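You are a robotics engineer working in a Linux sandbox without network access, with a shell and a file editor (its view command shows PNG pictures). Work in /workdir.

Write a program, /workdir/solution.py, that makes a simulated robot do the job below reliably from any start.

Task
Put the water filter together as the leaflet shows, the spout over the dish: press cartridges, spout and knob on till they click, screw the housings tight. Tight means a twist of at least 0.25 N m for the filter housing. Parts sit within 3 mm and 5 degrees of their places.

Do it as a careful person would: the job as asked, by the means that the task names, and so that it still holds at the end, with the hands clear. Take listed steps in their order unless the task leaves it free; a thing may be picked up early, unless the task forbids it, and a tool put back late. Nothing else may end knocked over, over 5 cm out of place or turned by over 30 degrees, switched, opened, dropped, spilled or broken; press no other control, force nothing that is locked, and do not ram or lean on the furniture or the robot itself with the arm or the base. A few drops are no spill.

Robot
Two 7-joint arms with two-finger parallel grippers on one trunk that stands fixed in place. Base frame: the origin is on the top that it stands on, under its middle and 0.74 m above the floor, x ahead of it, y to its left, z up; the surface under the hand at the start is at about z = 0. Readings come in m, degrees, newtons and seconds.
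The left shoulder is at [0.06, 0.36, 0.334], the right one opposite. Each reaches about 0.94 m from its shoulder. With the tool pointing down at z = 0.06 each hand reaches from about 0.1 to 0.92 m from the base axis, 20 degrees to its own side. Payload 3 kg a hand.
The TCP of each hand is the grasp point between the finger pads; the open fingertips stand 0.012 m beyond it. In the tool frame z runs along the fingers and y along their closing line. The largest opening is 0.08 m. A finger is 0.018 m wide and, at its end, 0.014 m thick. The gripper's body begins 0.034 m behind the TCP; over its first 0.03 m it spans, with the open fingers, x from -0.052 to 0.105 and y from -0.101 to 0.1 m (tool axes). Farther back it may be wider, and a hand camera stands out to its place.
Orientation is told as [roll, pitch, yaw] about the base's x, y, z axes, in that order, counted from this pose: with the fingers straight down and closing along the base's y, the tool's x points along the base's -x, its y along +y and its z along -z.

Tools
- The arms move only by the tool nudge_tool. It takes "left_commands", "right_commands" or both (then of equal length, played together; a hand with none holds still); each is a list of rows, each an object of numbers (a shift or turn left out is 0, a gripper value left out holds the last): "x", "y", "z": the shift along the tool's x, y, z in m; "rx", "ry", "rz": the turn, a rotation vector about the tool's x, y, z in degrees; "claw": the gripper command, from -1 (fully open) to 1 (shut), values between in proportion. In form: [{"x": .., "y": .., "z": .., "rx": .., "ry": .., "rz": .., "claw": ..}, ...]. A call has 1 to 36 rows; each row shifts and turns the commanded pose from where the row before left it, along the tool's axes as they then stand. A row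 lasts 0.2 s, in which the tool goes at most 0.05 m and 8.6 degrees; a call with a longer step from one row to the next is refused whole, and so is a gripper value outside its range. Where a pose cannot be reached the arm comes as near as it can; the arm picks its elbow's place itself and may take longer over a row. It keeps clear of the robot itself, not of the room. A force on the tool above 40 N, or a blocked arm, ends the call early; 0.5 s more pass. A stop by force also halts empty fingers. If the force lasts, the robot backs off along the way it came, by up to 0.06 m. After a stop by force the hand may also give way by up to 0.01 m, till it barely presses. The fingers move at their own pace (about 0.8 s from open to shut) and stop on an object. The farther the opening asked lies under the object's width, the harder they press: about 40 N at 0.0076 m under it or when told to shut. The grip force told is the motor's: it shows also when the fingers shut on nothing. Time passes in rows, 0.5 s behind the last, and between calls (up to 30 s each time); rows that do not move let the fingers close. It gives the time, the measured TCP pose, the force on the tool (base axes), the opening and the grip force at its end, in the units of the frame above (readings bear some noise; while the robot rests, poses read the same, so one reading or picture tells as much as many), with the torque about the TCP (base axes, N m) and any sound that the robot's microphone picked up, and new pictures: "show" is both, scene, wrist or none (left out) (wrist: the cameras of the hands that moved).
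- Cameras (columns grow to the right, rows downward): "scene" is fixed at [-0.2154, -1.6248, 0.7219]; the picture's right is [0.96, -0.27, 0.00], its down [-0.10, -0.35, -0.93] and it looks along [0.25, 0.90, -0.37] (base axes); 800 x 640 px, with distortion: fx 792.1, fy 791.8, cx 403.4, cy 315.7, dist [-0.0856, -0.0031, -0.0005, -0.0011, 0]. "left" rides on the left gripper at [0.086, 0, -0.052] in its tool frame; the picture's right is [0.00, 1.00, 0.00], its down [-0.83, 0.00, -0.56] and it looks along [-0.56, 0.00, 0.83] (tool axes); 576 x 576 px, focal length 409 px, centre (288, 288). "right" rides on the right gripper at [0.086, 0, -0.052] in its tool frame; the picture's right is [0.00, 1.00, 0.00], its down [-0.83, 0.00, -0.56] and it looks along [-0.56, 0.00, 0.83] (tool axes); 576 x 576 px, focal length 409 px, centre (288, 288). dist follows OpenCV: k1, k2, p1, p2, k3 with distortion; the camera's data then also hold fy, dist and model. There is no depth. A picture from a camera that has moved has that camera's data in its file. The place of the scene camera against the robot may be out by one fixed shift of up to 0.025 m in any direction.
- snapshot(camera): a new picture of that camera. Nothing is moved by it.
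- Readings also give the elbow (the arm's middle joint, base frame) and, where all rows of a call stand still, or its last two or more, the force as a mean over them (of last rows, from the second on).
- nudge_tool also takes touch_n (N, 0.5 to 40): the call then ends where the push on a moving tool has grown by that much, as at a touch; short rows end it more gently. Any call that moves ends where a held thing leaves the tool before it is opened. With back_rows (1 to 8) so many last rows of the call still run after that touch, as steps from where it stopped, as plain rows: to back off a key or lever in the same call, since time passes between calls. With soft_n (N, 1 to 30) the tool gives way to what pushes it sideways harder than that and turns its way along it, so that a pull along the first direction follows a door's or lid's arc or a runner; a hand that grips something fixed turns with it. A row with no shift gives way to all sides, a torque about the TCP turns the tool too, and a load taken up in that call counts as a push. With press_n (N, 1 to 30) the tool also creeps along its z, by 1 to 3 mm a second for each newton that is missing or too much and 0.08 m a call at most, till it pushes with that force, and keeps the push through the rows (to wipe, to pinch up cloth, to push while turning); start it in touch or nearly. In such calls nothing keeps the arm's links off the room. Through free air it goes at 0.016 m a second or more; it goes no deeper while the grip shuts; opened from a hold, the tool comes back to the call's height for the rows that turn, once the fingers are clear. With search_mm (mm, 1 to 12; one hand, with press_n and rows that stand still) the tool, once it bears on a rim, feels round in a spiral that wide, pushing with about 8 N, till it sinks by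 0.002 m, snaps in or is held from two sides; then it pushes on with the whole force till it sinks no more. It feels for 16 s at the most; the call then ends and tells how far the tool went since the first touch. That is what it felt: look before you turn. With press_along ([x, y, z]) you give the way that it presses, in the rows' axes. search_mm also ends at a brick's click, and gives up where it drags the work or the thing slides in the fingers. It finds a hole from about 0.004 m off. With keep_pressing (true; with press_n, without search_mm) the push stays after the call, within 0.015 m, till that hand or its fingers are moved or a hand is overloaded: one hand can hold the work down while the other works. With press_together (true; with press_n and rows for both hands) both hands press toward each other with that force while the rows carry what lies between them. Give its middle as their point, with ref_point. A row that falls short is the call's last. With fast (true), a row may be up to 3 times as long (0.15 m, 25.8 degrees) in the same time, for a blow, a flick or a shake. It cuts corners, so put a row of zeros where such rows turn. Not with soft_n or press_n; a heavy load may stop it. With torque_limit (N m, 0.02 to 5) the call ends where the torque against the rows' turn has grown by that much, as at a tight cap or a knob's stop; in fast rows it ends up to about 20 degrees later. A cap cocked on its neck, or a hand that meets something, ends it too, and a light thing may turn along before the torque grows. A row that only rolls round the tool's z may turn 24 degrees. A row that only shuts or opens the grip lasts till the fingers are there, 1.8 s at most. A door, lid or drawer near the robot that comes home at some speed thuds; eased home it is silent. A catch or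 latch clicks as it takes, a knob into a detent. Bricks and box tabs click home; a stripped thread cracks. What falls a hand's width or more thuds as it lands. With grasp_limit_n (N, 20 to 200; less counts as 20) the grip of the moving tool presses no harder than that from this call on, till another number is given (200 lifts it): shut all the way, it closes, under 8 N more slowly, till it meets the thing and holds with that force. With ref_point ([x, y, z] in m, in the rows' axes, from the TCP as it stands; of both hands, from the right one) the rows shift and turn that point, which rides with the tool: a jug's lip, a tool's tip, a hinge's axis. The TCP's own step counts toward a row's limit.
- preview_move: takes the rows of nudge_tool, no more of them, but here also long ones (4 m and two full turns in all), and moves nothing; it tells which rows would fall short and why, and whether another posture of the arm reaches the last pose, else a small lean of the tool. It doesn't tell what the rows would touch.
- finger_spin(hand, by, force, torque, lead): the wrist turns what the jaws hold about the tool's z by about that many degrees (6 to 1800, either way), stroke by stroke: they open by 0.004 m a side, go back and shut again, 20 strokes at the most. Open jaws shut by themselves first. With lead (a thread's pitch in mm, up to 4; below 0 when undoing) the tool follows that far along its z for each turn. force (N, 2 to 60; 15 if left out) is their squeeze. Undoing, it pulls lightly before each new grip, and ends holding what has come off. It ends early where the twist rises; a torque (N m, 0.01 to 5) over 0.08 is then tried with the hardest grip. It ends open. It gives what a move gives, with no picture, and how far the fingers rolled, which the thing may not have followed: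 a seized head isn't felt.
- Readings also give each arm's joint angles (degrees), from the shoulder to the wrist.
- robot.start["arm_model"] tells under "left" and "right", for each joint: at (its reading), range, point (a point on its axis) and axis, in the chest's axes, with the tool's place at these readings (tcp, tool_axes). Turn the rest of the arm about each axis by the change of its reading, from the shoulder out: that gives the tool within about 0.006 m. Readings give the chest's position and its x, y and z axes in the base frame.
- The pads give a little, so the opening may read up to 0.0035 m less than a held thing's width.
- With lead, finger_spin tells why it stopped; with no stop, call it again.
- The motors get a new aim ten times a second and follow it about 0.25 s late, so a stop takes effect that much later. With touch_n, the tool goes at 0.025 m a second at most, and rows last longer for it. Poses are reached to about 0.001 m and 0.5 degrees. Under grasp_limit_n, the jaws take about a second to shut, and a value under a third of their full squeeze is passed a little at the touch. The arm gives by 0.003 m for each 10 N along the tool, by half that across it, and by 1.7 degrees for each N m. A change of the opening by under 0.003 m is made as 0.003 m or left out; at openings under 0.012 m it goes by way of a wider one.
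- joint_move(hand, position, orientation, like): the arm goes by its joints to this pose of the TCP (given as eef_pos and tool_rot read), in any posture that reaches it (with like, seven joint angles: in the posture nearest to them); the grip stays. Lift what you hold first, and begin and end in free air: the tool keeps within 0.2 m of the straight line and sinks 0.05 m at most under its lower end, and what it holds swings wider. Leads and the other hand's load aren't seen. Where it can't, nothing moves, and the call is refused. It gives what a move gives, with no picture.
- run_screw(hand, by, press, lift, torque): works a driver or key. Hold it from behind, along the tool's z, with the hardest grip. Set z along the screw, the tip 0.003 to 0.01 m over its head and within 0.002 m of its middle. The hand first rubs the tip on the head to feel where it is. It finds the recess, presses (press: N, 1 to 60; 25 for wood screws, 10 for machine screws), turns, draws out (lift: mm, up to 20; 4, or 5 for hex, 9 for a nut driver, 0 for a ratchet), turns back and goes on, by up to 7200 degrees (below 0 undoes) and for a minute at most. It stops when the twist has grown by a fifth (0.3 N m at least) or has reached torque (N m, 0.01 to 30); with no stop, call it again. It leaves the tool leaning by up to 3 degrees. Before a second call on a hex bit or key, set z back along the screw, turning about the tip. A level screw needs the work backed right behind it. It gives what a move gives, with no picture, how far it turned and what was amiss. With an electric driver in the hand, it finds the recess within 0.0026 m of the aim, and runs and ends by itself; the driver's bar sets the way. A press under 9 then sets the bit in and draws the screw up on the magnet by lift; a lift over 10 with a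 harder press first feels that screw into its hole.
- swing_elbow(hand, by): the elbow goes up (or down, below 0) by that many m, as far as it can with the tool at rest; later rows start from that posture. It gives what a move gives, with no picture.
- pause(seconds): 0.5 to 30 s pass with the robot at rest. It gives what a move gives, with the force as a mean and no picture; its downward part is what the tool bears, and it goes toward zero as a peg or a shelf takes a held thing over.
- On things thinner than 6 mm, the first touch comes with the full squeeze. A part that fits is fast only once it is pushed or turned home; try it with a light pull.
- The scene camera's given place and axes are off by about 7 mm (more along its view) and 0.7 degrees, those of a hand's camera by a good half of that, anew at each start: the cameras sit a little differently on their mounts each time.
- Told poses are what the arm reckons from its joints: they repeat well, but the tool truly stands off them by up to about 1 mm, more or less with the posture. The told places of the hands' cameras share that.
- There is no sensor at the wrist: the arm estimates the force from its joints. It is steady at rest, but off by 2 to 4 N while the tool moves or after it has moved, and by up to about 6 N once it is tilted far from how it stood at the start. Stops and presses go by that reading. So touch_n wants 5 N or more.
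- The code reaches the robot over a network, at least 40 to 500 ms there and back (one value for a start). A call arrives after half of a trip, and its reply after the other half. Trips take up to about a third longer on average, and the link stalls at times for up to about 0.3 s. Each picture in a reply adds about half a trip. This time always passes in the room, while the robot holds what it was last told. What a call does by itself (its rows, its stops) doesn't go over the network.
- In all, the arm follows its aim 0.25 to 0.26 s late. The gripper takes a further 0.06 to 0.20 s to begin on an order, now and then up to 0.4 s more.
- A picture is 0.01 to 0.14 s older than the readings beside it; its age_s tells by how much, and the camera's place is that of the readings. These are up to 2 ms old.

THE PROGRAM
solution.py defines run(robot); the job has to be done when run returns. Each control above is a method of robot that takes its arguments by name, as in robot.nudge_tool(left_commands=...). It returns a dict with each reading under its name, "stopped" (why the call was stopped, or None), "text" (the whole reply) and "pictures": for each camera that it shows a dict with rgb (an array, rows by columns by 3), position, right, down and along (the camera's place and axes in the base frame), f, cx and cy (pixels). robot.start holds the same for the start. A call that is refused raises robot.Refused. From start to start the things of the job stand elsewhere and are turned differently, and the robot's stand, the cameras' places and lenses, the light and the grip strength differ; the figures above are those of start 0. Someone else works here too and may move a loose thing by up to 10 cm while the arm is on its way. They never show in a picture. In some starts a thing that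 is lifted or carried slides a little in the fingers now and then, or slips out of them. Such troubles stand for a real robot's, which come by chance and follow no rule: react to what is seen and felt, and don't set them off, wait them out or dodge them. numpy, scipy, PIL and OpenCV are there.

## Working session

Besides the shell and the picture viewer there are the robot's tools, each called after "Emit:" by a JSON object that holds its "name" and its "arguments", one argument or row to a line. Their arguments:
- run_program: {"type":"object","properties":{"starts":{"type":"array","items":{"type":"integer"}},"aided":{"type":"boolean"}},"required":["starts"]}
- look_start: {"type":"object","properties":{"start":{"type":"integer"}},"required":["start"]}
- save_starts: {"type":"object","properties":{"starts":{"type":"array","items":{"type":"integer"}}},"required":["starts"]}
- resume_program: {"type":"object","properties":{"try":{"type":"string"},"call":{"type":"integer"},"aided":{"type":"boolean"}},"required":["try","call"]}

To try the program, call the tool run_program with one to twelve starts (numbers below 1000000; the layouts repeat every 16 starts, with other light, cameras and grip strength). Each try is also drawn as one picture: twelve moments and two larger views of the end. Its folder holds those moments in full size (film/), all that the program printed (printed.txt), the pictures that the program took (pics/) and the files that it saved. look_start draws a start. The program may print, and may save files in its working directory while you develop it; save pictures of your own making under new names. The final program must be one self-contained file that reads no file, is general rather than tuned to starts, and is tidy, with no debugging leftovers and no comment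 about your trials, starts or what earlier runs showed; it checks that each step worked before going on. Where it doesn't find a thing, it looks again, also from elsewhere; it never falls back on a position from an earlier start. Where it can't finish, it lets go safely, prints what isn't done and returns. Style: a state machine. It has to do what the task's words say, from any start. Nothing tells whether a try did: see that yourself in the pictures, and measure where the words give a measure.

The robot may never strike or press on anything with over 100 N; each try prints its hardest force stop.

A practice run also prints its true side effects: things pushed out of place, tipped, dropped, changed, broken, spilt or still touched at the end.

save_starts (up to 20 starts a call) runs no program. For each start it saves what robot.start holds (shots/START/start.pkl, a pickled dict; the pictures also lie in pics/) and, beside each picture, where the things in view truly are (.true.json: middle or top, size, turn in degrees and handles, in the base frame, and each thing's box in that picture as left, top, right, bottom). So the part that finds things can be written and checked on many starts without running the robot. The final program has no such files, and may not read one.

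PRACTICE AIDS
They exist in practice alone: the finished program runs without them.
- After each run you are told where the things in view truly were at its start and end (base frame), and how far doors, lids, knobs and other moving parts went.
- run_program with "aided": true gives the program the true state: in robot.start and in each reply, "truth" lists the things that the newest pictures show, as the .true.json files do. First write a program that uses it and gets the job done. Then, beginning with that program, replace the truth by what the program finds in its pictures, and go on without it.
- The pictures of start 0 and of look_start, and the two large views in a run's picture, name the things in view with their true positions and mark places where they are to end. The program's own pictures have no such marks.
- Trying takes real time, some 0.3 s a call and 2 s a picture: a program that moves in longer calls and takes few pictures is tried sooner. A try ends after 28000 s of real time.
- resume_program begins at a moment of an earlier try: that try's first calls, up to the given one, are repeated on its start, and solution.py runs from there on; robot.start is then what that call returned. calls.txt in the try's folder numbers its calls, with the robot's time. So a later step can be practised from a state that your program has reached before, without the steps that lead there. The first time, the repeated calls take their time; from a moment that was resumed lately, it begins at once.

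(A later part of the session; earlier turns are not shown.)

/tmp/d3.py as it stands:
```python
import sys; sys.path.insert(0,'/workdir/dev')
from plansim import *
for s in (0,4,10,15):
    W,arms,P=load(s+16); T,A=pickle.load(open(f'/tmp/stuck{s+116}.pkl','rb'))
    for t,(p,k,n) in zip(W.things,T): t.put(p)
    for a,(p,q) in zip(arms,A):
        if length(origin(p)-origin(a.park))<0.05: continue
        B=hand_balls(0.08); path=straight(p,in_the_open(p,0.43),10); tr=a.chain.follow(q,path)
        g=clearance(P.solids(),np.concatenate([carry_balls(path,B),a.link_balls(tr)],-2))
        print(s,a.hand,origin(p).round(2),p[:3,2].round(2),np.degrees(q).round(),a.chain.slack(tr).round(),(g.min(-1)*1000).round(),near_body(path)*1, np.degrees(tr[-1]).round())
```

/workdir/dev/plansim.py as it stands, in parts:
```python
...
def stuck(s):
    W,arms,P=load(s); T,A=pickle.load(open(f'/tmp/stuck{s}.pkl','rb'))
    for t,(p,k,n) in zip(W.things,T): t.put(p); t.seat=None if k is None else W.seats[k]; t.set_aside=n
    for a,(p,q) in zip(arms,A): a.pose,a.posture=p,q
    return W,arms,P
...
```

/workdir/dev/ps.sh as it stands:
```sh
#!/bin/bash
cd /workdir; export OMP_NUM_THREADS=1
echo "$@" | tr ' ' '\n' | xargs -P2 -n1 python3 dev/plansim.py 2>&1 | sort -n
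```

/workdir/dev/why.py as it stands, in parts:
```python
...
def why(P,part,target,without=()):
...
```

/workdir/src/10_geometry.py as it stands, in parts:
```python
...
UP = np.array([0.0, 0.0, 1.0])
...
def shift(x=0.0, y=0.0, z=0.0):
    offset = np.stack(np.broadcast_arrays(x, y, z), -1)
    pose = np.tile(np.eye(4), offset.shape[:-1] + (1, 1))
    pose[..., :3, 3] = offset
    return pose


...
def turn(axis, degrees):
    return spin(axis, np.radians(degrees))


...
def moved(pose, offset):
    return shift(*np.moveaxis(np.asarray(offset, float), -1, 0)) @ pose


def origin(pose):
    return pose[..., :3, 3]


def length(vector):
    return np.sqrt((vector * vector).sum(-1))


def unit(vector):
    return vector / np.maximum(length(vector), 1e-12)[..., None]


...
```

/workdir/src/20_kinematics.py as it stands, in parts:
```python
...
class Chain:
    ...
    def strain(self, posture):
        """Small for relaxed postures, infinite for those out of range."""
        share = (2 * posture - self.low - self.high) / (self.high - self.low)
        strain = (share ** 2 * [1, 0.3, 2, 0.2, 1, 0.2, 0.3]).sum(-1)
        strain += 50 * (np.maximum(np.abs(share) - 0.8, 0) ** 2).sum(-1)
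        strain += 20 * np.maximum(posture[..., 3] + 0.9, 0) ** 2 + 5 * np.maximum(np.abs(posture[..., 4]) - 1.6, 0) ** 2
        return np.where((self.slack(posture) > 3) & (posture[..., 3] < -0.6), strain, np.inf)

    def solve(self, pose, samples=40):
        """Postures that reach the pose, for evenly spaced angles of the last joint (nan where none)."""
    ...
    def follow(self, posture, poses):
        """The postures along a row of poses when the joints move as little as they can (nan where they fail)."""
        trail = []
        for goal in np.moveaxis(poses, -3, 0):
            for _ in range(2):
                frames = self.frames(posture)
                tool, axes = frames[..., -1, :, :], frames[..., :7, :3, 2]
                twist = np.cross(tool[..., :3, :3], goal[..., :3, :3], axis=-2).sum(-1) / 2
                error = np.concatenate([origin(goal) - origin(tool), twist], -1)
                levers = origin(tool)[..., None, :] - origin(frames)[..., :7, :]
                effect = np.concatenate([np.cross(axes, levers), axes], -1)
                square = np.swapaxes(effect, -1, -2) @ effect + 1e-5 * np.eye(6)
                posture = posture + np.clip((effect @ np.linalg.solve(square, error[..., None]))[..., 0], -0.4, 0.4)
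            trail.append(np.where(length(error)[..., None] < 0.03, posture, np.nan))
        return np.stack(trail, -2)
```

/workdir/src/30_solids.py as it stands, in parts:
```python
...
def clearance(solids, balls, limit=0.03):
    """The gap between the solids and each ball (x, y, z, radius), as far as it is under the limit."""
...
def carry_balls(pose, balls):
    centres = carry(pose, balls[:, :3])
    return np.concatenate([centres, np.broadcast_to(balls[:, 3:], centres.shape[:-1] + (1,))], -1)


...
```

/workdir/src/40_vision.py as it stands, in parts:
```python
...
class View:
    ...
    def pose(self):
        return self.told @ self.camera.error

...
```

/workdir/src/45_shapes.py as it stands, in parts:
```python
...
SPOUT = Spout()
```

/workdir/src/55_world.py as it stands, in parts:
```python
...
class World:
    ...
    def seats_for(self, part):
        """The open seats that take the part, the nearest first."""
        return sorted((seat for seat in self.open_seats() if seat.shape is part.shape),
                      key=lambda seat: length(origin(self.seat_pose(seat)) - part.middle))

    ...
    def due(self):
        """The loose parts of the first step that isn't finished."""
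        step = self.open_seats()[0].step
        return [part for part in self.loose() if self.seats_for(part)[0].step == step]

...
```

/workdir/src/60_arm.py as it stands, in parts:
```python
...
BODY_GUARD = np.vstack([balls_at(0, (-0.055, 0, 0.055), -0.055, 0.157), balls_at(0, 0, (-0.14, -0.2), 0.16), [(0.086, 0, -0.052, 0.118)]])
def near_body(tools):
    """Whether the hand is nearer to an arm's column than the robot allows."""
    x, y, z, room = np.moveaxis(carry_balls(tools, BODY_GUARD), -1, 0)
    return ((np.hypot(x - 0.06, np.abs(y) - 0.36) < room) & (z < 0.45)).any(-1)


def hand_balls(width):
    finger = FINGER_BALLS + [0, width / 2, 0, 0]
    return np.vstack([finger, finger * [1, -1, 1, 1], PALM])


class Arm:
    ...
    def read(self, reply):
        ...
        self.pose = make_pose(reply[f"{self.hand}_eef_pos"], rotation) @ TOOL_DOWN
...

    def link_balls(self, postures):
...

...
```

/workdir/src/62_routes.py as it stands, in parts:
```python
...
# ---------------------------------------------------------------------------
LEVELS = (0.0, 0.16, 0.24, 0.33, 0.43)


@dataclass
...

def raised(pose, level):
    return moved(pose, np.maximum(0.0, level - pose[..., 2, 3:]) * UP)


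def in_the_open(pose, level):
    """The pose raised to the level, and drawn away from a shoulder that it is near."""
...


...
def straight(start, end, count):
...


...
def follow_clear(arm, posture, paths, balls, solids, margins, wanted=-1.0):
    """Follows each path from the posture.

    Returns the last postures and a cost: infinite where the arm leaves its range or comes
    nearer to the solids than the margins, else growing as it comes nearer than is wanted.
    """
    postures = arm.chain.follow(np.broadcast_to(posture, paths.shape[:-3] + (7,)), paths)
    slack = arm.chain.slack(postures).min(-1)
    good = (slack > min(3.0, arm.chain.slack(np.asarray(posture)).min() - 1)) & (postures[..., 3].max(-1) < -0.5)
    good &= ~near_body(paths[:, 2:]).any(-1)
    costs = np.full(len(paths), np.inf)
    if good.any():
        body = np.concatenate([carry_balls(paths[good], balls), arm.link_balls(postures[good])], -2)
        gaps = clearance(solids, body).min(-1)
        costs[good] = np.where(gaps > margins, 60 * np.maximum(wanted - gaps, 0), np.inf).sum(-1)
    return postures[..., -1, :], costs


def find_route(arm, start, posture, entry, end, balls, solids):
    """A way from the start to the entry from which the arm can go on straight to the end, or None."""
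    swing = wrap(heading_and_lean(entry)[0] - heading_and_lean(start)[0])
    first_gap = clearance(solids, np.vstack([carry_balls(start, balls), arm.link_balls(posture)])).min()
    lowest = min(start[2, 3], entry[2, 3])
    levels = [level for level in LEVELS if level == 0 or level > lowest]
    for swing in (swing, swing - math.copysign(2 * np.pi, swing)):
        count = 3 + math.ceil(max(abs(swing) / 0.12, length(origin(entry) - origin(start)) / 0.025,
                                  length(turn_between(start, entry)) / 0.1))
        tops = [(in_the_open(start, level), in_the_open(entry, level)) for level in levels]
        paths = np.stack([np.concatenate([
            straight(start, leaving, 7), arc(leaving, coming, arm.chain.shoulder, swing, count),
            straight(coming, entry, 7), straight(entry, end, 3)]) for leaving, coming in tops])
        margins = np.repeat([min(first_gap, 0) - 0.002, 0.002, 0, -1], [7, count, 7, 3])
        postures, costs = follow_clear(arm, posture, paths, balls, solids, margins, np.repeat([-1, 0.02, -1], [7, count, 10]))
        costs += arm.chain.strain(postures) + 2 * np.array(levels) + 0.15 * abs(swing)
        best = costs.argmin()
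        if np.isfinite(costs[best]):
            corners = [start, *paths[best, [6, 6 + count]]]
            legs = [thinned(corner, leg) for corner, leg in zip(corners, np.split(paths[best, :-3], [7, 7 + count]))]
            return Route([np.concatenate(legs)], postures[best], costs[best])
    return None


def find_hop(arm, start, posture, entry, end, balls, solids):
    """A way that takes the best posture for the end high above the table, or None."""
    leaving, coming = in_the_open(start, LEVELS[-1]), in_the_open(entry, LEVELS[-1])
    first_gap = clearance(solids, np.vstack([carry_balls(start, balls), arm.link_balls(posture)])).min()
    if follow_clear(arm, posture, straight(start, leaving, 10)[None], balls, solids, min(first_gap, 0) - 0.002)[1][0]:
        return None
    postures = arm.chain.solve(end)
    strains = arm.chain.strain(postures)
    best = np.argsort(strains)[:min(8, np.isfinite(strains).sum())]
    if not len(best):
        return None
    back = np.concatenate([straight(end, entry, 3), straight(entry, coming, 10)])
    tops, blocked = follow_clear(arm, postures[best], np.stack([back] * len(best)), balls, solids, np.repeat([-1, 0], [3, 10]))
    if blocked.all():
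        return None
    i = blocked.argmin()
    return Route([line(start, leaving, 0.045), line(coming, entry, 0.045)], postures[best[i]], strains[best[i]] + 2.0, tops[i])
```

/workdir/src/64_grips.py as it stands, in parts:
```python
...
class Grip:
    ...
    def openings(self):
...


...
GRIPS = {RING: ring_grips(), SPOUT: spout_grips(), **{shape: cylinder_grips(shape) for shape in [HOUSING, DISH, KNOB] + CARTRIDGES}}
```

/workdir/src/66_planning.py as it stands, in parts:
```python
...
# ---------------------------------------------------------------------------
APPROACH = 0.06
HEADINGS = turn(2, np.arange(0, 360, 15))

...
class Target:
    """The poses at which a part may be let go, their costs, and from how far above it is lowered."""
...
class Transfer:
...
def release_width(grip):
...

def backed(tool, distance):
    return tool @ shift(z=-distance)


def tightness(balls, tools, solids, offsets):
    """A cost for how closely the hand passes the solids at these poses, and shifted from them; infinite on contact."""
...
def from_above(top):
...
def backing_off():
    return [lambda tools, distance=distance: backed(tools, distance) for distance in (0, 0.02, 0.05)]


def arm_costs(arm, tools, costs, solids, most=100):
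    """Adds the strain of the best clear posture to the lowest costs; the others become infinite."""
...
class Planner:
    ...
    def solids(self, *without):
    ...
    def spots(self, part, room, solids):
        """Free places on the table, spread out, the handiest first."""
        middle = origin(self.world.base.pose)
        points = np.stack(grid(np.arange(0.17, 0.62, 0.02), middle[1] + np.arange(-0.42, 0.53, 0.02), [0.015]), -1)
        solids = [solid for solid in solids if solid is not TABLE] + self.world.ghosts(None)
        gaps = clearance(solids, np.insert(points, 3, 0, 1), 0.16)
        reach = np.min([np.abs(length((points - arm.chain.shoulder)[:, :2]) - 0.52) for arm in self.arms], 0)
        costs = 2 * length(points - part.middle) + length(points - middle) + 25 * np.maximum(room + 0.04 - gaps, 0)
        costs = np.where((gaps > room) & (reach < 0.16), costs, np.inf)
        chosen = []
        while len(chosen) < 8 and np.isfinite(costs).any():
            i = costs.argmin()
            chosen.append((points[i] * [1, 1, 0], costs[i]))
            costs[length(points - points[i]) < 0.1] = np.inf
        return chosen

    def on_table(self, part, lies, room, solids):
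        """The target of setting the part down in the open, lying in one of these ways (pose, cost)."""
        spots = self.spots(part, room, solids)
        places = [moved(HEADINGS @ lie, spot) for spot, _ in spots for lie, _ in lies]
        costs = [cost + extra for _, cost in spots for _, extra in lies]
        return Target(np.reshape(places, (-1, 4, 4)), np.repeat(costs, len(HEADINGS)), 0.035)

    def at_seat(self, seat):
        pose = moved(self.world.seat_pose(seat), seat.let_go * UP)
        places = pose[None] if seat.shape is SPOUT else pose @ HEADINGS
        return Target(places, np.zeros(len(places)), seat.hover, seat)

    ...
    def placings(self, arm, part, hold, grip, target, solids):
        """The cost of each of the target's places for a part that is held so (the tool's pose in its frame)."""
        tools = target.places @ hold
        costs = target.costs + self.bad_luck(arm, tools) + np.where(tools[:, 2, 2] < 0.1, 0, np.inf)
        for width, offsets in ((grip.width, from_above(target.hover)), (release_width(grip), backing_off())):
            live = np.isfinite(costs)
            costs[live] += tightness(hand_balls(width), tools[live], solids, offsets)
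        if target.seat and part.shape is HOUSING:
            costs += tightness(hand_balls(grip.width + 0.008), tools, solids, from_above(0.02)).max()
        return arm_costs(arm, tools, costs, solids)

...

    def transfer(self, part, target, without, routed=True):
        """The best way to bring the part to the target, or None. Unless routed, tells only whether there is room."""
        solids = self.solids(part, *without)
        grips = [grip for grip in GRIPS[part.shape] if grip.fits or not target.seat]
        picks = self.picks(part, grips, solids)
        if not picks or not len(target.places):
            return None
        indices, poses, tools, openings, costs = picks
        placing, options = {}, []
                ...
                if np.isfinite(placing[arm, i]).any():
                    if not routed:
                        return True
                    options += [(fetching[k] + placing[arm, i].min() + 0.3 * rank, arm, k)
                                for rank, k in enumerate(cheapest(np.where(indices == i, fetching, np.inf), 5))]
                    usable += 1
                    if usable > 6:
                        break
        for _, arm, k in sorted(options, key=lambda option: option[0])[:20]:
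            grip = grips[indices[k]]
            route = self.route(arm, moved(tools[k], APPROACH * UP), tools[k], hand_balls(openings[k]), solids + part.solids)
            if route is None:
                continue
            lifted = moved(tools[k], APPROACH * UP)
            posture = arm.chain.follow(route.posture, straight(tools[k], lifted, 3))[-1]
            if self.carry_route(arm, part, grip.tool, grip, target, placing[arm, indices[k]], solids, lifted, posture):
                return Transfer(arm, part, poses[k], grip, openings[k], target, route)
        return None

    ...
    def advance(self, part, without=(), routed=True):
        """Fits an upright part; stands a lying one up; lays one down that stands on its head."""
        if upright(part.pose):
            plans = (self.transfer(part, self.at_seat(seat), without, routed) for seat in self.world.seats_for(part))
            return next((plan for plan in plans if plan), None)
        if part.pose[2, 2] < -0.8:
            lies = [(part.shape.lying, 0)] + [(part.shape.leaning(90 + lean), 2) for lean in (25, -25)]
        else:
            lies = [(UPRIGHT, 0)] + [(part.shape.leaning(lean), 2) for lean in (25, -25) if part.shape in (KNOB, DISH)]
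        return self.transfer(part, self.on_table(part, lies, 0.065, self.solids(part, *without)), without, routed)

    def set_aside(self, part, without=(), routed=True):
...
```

```bash
cd /workdir && python3 - <<'E'
p='src/62_routes.py'; s=open(p).read()
s=s.replace('''        body = np.concatenate([carry_balls(paths[good], balls), arm.link_balls(postures[good])], -2)
        gaps = clearance(solids, body).min(-1)
        costs[good] = np.where(gaps > margins, 60 * np.maximum(wanted - gaps, 0), np.inf).sum(-1)
''','''        gaps = clearance(solids, carry_balls(paths[good], balls)).min(-1)
        link_gaps = clearance(solids, arm.link_balls(postures[good])).min(-1)
        clear = (gaps > margins) & (link_gaps > np.minimum(link_gaps[:, :1] - 0.005, 0))
        costs[good] = np.where(clear, 60 * np.maximum(wanted - np.minimum(gaps, link_gaps), 0), np.inf).sum(-1)
''')
s=s.replace("straight(coming, entry, 7), straight(entry, end, 3)])","straight(coming, entry, 7), straight(entry, end, 3), straight(end, backed(end, RETREAT), 2)])")
s=s.replace("[7, count, 7, 3])","[7, count, 7, 5])").replace("[7, count, 10]))","[7, count, 12]))").replace("paths[best, :-3]","paths[best, :-5]")
s=s.replace("    return postures[..., -1, :], costs\n","    return postures, costs\n")
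s=s.replace("costs += arm.chain.strain(postures) + 2","costs += arm.chain.strain(postures[:, -5:]).max(1) + 2").replace("postures[best], costs[best])","postures[best, -3], costs[best])")
s=s.replace('''    back = np.concatenate([straight(end, entry, 3), straight(entry, coming, 10)])
    tops, blocked = follow_clear(arm, postures[best], np.stack([back] * len(best)), balls, solids, np.repeat([-1, 0], [3, 10]))
''','''    back = np.concatenate([[end, backed(end, RETREAT), end], straight(end, entry, 3), straight(entry, coming, 10)])
    tops, blocked = follow_clear(arm, postures[best], np.stack([back] * len(best)), balls, solids, np.repeat([-1, 0], [6, 10]))
''').replace("+ 2.0, tops[i])","+ 2.0, tops[i, -1])")
s=s.replace("first_gap = clearance(solids, np.vstack([carry_balls(start, balls), arm.link_balls(posture)])).min()","first_gap = clearance(solids, carry_balls(start, balls)).min()")
s=s.replace("Returns the last postures and a cost","Returns the postures and a cost")
s=s.replace("LEVELS = (0.0, 0.16, 0.24, 0.33, 0.43)\n","LEVELS = (0.0, 0.16, 0.24, 0.33, 0.43)\nAPPROACH, RETREAT = 0.06, 0.05\n")
s=s.replace("def raised(",'''def backed(tool, distance):
    return tool @ shift(z=-distance)


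def raised(''',1)
open(p,'w').write(s)
p='src/66_planning.py'; s=open(p).read()
s=s.replace('''def backed(tool, distance):
    return tool @ shift(z=-distance)


''','').replace("APPROACH = 0.06\n","").replace("for distance in (0, 0.02, 0.05)]","for distance in (0, 0.02, RETREAT)]")
s=s.replace('''        reach = np.min([np.abs(length((points - arm.chain.shoulder)[:, :2]) - 0.52) for arm in self.arms], 0)
''','''        reach = np.min([length((points - arm.chain.shoulder)[:, :2]) for arm in self.arms], 0)
''').replace("(gaps > room) & (reach < 0.16)","(gaps > room) & (reach > 0.32) & (reach < 0.62)").replace("np.arange(0.17, 0.62, 0.02)","np.arange(0.19, 0.62, 0.02)")
old=s[s.index('        places = [moved(HEADINGS @ lie'):s.index('    def at_seat')]
new='''        places = np.reshape([moved(HEADINGS @ lie, spot) for spot, _ in spots for lie, _ in lies], (-1, 4, 4))
        costs = np.repeat([cost + extra for _, cost in spots for _, extra in lies], len(HEADINGS))
        if part.shape is not SPOUT:
            shoulders = [0.06, 0, 0] + np.copysign([0, 0.36, 0], origin(places))
            costs = costs + 2 * np.maximum((places[:, :2, 2] * unit(origin(places) - shoulders)[:, :2]).sum(1) + 0.3, 0)
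        return Target(places, costs, 0.035)

'''
s=s.replace(old,new)
s=s.replace('''"""The target of setting the part down in the open, lying in one of these ways (pose, cost)."""''','''"""The target of setting the part down in the open in one of these ways (pose, cost), best with its head to the robot."""''')
s=s.replace('''np.where(tools[:, 2, 2] < 0.1, 0, np.inf)
''','''np.where(tools[:, 2, 2] < 0.1, 0, np.inf)
        costs += 8 * np.maximum(tools[:, 2, 2] + 0.5, 0) * (part.shape is not SPOUT)
''')
s=s.replace("def transfer(self, part, target, without, routed=True):","def transfer(self, part, target, without, routed=True, limit=np.inf):")
s=s.replace("for _, arm, k in sorted(options, key=lambda option: option[0])[:20]:","for _, arm, k in sorted((option for option in options if option[0] < limit), key=lambda option: option[0])[:20]:")
s=s.replace("return Transfer(arm, part, poses[k], grip, openings[k], target, route)","return Transfer(arm, part, poses[k], grip, openings[k], target, route)")
s=s.replace('''        return self.transfer(part, self.on_table(part, lies, 0.065, self.solids(part, *without)), without, routed)
''','''        target = self.on_table(part, lies, 0.065, self.solids(part, *without))
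        return self.transfer(part, target, without, routed, np.inf if part.set_aside or part.shape is SPOUT else AWKWARD)
''')
s=s.replace("HEADINGS = turn(","AWKWARD = 6.5\nHEADINGS = turn(")
open(p,'w').write(s)
p='dev/plansim.py'; s=open(p).read()
open(p,'w').write(s)
E
dev/ps.sh 0 1 2 3 4 5 6 7 8 9 10 11 12 13 14 15
```

```text
0 25s/3 25 Lse^! Lse! Rse>aside Rse! Rho>push171 NOPARK Lbl>aside Lbl| Lbl! Lwh>aside Lwh| Lwh! Lgr>aside Lgr| Lgr! Lho| Rho! Lho| Lho^! Lho^~| Lsp>aside Lho! Rdi! Lsp! Lkn!
1 17s/3 21 Rse! Rse! Rse! Lwh^| Lwh^! Lgr>aside Lgr^| Lgr! Lbl>aside Lbl| Lbl! Lho| Lho! Lho| Lho! Lho| Lho! Ldi! Lsp| Lsp! Lkn!
2 22s/4 24 Rse! Rse! Rse! Lbl>push211 Lgr>push231 Lbl| Lbl! Lwh| Lwh! NOPARK Rgr>aside Rgr| Rgr! Rho| Rho! Rho| Rho! Lho>aside Lho| Lho! Ldi! Lsp^| Lsp! Rkn!
3 22s/4 23 Rse! Lse! Rse! Rho>push71 Lgr| Lgr! Lbl>aside Lbl| Lbl! Lwh>aside Lwh| Lwh! Lho| Lho! Lho| Rho! Lho>aside Lho| Lho^! Rdi! Lsp| Rsp! Lkn!
4 21s/3 23 Rse! Rse! Lse! Lgr~| Rgr! Lho>aside Lbl| Lbl! Rwh>aside Rwh| Rwh! Rho| Rho! Lho| Lho! Lho>aside Lho| Lho! Ldi! Lsp>aside Lsp| Lsp! Lkn^!
5 31s/13 23 Lse! Rse! Rse! Rwh>aside Rgr>push171 Rwh| Rwh! Rgr| Rgr! Lbl| Lbl! Lho| Lho^! Lho^| Lho! Lho>aside Lho| Lho! Ldi^! Lsp| Lsp! Lkn>aside Rkn!
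6 22s/4 22 Lse! Lse! Lse! Rsp>aside Lbl| Lbl! Lho>aside Rwh| Rwh! Rgr>aside Rgr| Rgr! Rho| Lho! Lho| Lho! Lho| Lho! Ldi! Rsp^| Rsp! Lkn^!
7 23s/3 23 Rse! Lse! Lse! Lbl| Lbl! Lwh>aside Lwh| Lwh! Rgr^>aside Rgr| Rgr! Rho| Rho^! Rho>aside Lho| Lho^! Lho>aside Lho| Lho! Rdi! Rsp| Rsp! Lkn!
8 42s/21 26 Rse! Lse! Lse! Lbl>aside Rwh>push131 Rgr| Lgr! Lbl| Lbl! Lho>push51 Lwh| Lwh! Lho| Lho! Lho| Lho^! Lho^| Lho! Ldi>aside Ldi! Rsp^| Rsp^>aside Rsp>aside Rsp>aside Rsp>aside STUCK spout
9 20s/3 23 Lse! Rse! Rsp>aside Rse! Lwh| Lwh! Rbl| Lbl! Rho>aside Lgr>aside Lgr| Lgr! Lho| Lho! Lho| Lho! Rho>aside Rho| Rho! Rdi! Rsp| Rsp^! Rkn!
10 36s/15 25 Rse! Rse! Lse! Rho>aside Lwh>push91 Rbl| Rbl! Lgr>aside Lgr| Lgr! Lwh>aside Lwh| Lwh! Rho| Rho! Lho>aside Lho| Lho! Rho>aside Rho| Rho! Rdi! Rsp| Lsp! Lkn!
11 65s/24 23 Lse! Lse! Lse! Lkn>aside Lgr>aside Lho>aside Lwh>push131 Lgr! Lbl| Lbl! Lwh>aside Lwh| Lwh! Rho| Lho! Lho| Rho^! Lho| Lho! Ldi! Lsp| Lsp! Lkn^!
12 21s/3 22 Lse! Lse! Rsp>aside Rse! Lwh~| Lwh! Lgr>aside Lgr| Lgr! Rbl>aside Rbl| Rbl! Lho| Rho! Lho| Lho! Rho>aside Rho| Rho! Ldi^! Rsp! Lkn!
13 24s/4 23 Rse! Rse! Rse! Rho^>aside Lbl>aside Lbl| Lbl! Lwh>aside Lwh| Lwh! Lgr>aside Lgr^| Lgr! Lho| Lho! Lho| Lho! Lho| Lho! Ldi! Lsp| Lsp! Lkn!
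14 21s/3 22 Rse! Lse! Rse^! Lwh| Rwh! Rgr>aside Lho>aside Lbl| Rbl! Rgr^>aside Rgr| Rgr! Rho~| Rho! Rho| Rho! Rho^| Rho! Rdi! Lsp| Rsp! Rkn!
15 17s/1 24 Rse! Lse! Rsp>aside Rse! Rkn>aside NOPARK Lgr| Lgr! Lbl^| Lbl! Lwh>aside Lwh| Lwh! Lho| Lho! Lho| Rho! Rho>aside Rho| Rho! Rdi! Rsp| Rsp! Rkn!
```

```bash
cd /workdir && cat > /tmp/d2.py <<'E'
import sys; sys.path.insert(0,'/workdir/dev')
from why import *
W,arms,P=stuck(24); part=W.due()[0]; print(part.pose.round(2), W.base.middle)
T=P.at_seat(W.seats_for(part)[0]); why(P,part,T)
sol=P.solids(part)
for a in arms:
  for g in GRIPS[SPOUT][:2]:
    t=T.places[0]@g.tool; Q=a.chain.solve(t); st=a.chain.strain(Q); print(a.hand,t[:3,0].round(1),np.degrees(Q[st.argmin()]).round(),st.min().round(2), tightness(hand_balls(g.width),t[None],sol,from_above(T.hover)))
E
OMP_NUM_THREADS=1 python3 /tmp/d2.py
```

```text
[[ 0.   -1.    0.    0.47]
 [ 1.    0.    0.   -0.54]
 [ 0.    0.    1.    0.  ]
 [ 0.    0.    0.    1.  ]] [ 0.4094 -0.1201  0.0262]
   left 2 
   right 2 125/0 f0.2 pinf  | 125/0 f0.3 pinf 
left [-1. -0.  0.] [-45.  38. -14. -91.  11. 128. -63.] 0.28 [0.]
left [ 1.  0. -0.] [-38.  40. -23. -91.  18. 127. 113.] 0.21 [0.]
right [-1. -0.  0.] [ -15.   -6.   37. -155.    7.  150.   15.] 0.3 [0.]
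right [ 1.  0. -0.] [  13.   -5.    7. -155.    1.  150. -161.] 0.31 [0.]
```

```bash
cd /workdir && cat >> /tmp/d2.py <<'E'
a=arms[1]; g=GRIPS[SPOUT][0]; t=T.places@g.tool
print(tightness(hand_balls(release_width(g)),t,sol,backing_off()), near_body(t), arm_costs(a,t,np.zeros(1),sol), length(origin(backed(t,0.207))-a.chain.shoulder))
Q=a.chain.solve(t,30); st=a.chain.strain(Q); e=np.argsort(st,1)[:,:4]; q=np.take_along_axis(Q,e[...,None],1); print(np.degrees(q).round(), clearance(sol,a.link_balls(q)).min(-1))
en=moved(t,APPROACH*UP); w=np.stack([t,en,in_the_open(en,0)],1)[:,None]; print(np.degrees(a.chain.follow(q,w))[0,0].round())
E
OMP_NUM_THREADS=1 python3 /tmp/d2.py | tail -9
```

```text
right [ 1.  0. -0.] [  13.   -5.    7. -155.    1.  150. -161.] 0.31 [0.]
[0.] [False] [inf] [0.4067]
[[[  49.   -5.  -31. -155.   -5.  150.   24.]
  [ -24.   -6.   46. -155.    9.  150.   13.]
  [ -49.  -13.   73. -154.   24.  148.    3.]
  [ -57.  -23.   82. -153.   39.  143.   -8.]]] [[0.03 0.03 0.03 0.03]]
[[  49.   -5.  -31. -155.   -5.  150.   24.]
 [  nan   nan   nan   nan   nan   nan   nan]
 [  49.  -16.  -30. -153.  -12.  139.   29.]]
```

```bash
cd /workdir && python3 - <<'E'
p='src/20_kinematics.py'; s=open(p).read()
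s=s.replace("            for _ in range(2):\n","            for _ in range(4):\n")
s=s.replace("[..., 0], -0.4, 0.4)\n","[..., 0], -0.4, 0.4)\n                if not (length(error) > 0.02).any():\n                    break\n")
open(p,'w').write(s)
E
dev/ps.sh 0 8 2 15; sed -i 's/for s in (0,4,10,15)/for s in (0,2,15)/' /tmp/d3.py; OMP_NUM_THREADS=1 python3 /tmp/d3.py
```

```text
0 28s/3 25 Lse^! Lse! Rse>aside Rse! Rho>push171 NOPARK Lbl>aside Lbl| Lbl! Lwh>aside Lwh| Lwh! Lgr>aside Lgr| Lgr! Lho| Rho! Lho^| Lho! Lho^~| Lsp>aside Lho! Rdi! Lsp! Lkn!
2 23s/4 23 Rse! Rse! Rse! Lbl>push211 Lgr>push231 Lbl| Lbl! Lwh| Lwh! Lgr>aside Lgr| Lgr! Rho| Rho! Rho| Rho! Lho>aside Lho| Lho! Ldi! Lsp^| Lsp! Rkn!
8 39s/21 23 Rse! Lse! Lse! Lbl>aside Rwh>push131 Rgr| Lgr! Lbl| Lbl! Lho>push51 Lwh| Lwh! Lho| Lho! Lho| Rho! Lho| Lho! Ldi>aside Ldi! Rsp| Rsp! Rkn!
15 18s/2 23 Rse! Lse! Rsp>aside Rse! Rkn>aside Lgr| Lgr! Lbl^| Lbl! Lwh>aside Lwh| Lwh! Lho| Lho! Lho| Rho! Rho>aside Rho| Rho! Rdi! Rsp| Rsp! Rkn!
0 right [-0.01  0.2   0.1 ] [-0.    0.26 -0.97] [  57.   30.   35. -128.  -56.  161.   48.] [42. 38. 35. 33. 33. 34. 35. 36. 38. 40.] [ -6. -12. -22. -45. -49. -51. -49. -44. -38. -25.] [0 0 0 0 0 0 0 0 0 0] [  44.  -38.   43. -134.   30.  117.  -17.]
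2 left [0.42 0.17 0.13] [-0.  0. -1.] [  64.   -3.  -93. -156.   -7.  155.   22.] [-57.  21.  22.  24.  26.  29.  32.  35.  39.  43.] [30. 30. 30. 30. 30. 30. 30. 30. 30. 30.] [0 0 0 0 0 0 0 0 0 0] [  24.  -39.  -40. -131.  -24.   99.   39.]
15 right [ 0.46 -0.49  0.07] [ 0.17 -0.04 -0.98] [ -76.   23.   45. -149.  -73.  167. -129.] [20. 17. 18. 19. 20. 18. 18. 18. 18. 18.] [30. 30. 30. 30. 30. 30. 30. 30. 27. 26.] [0 0 0 0 0 0 0 0 0 0] [-146.   44.  139. -136.  -31.  108. -157.]
```

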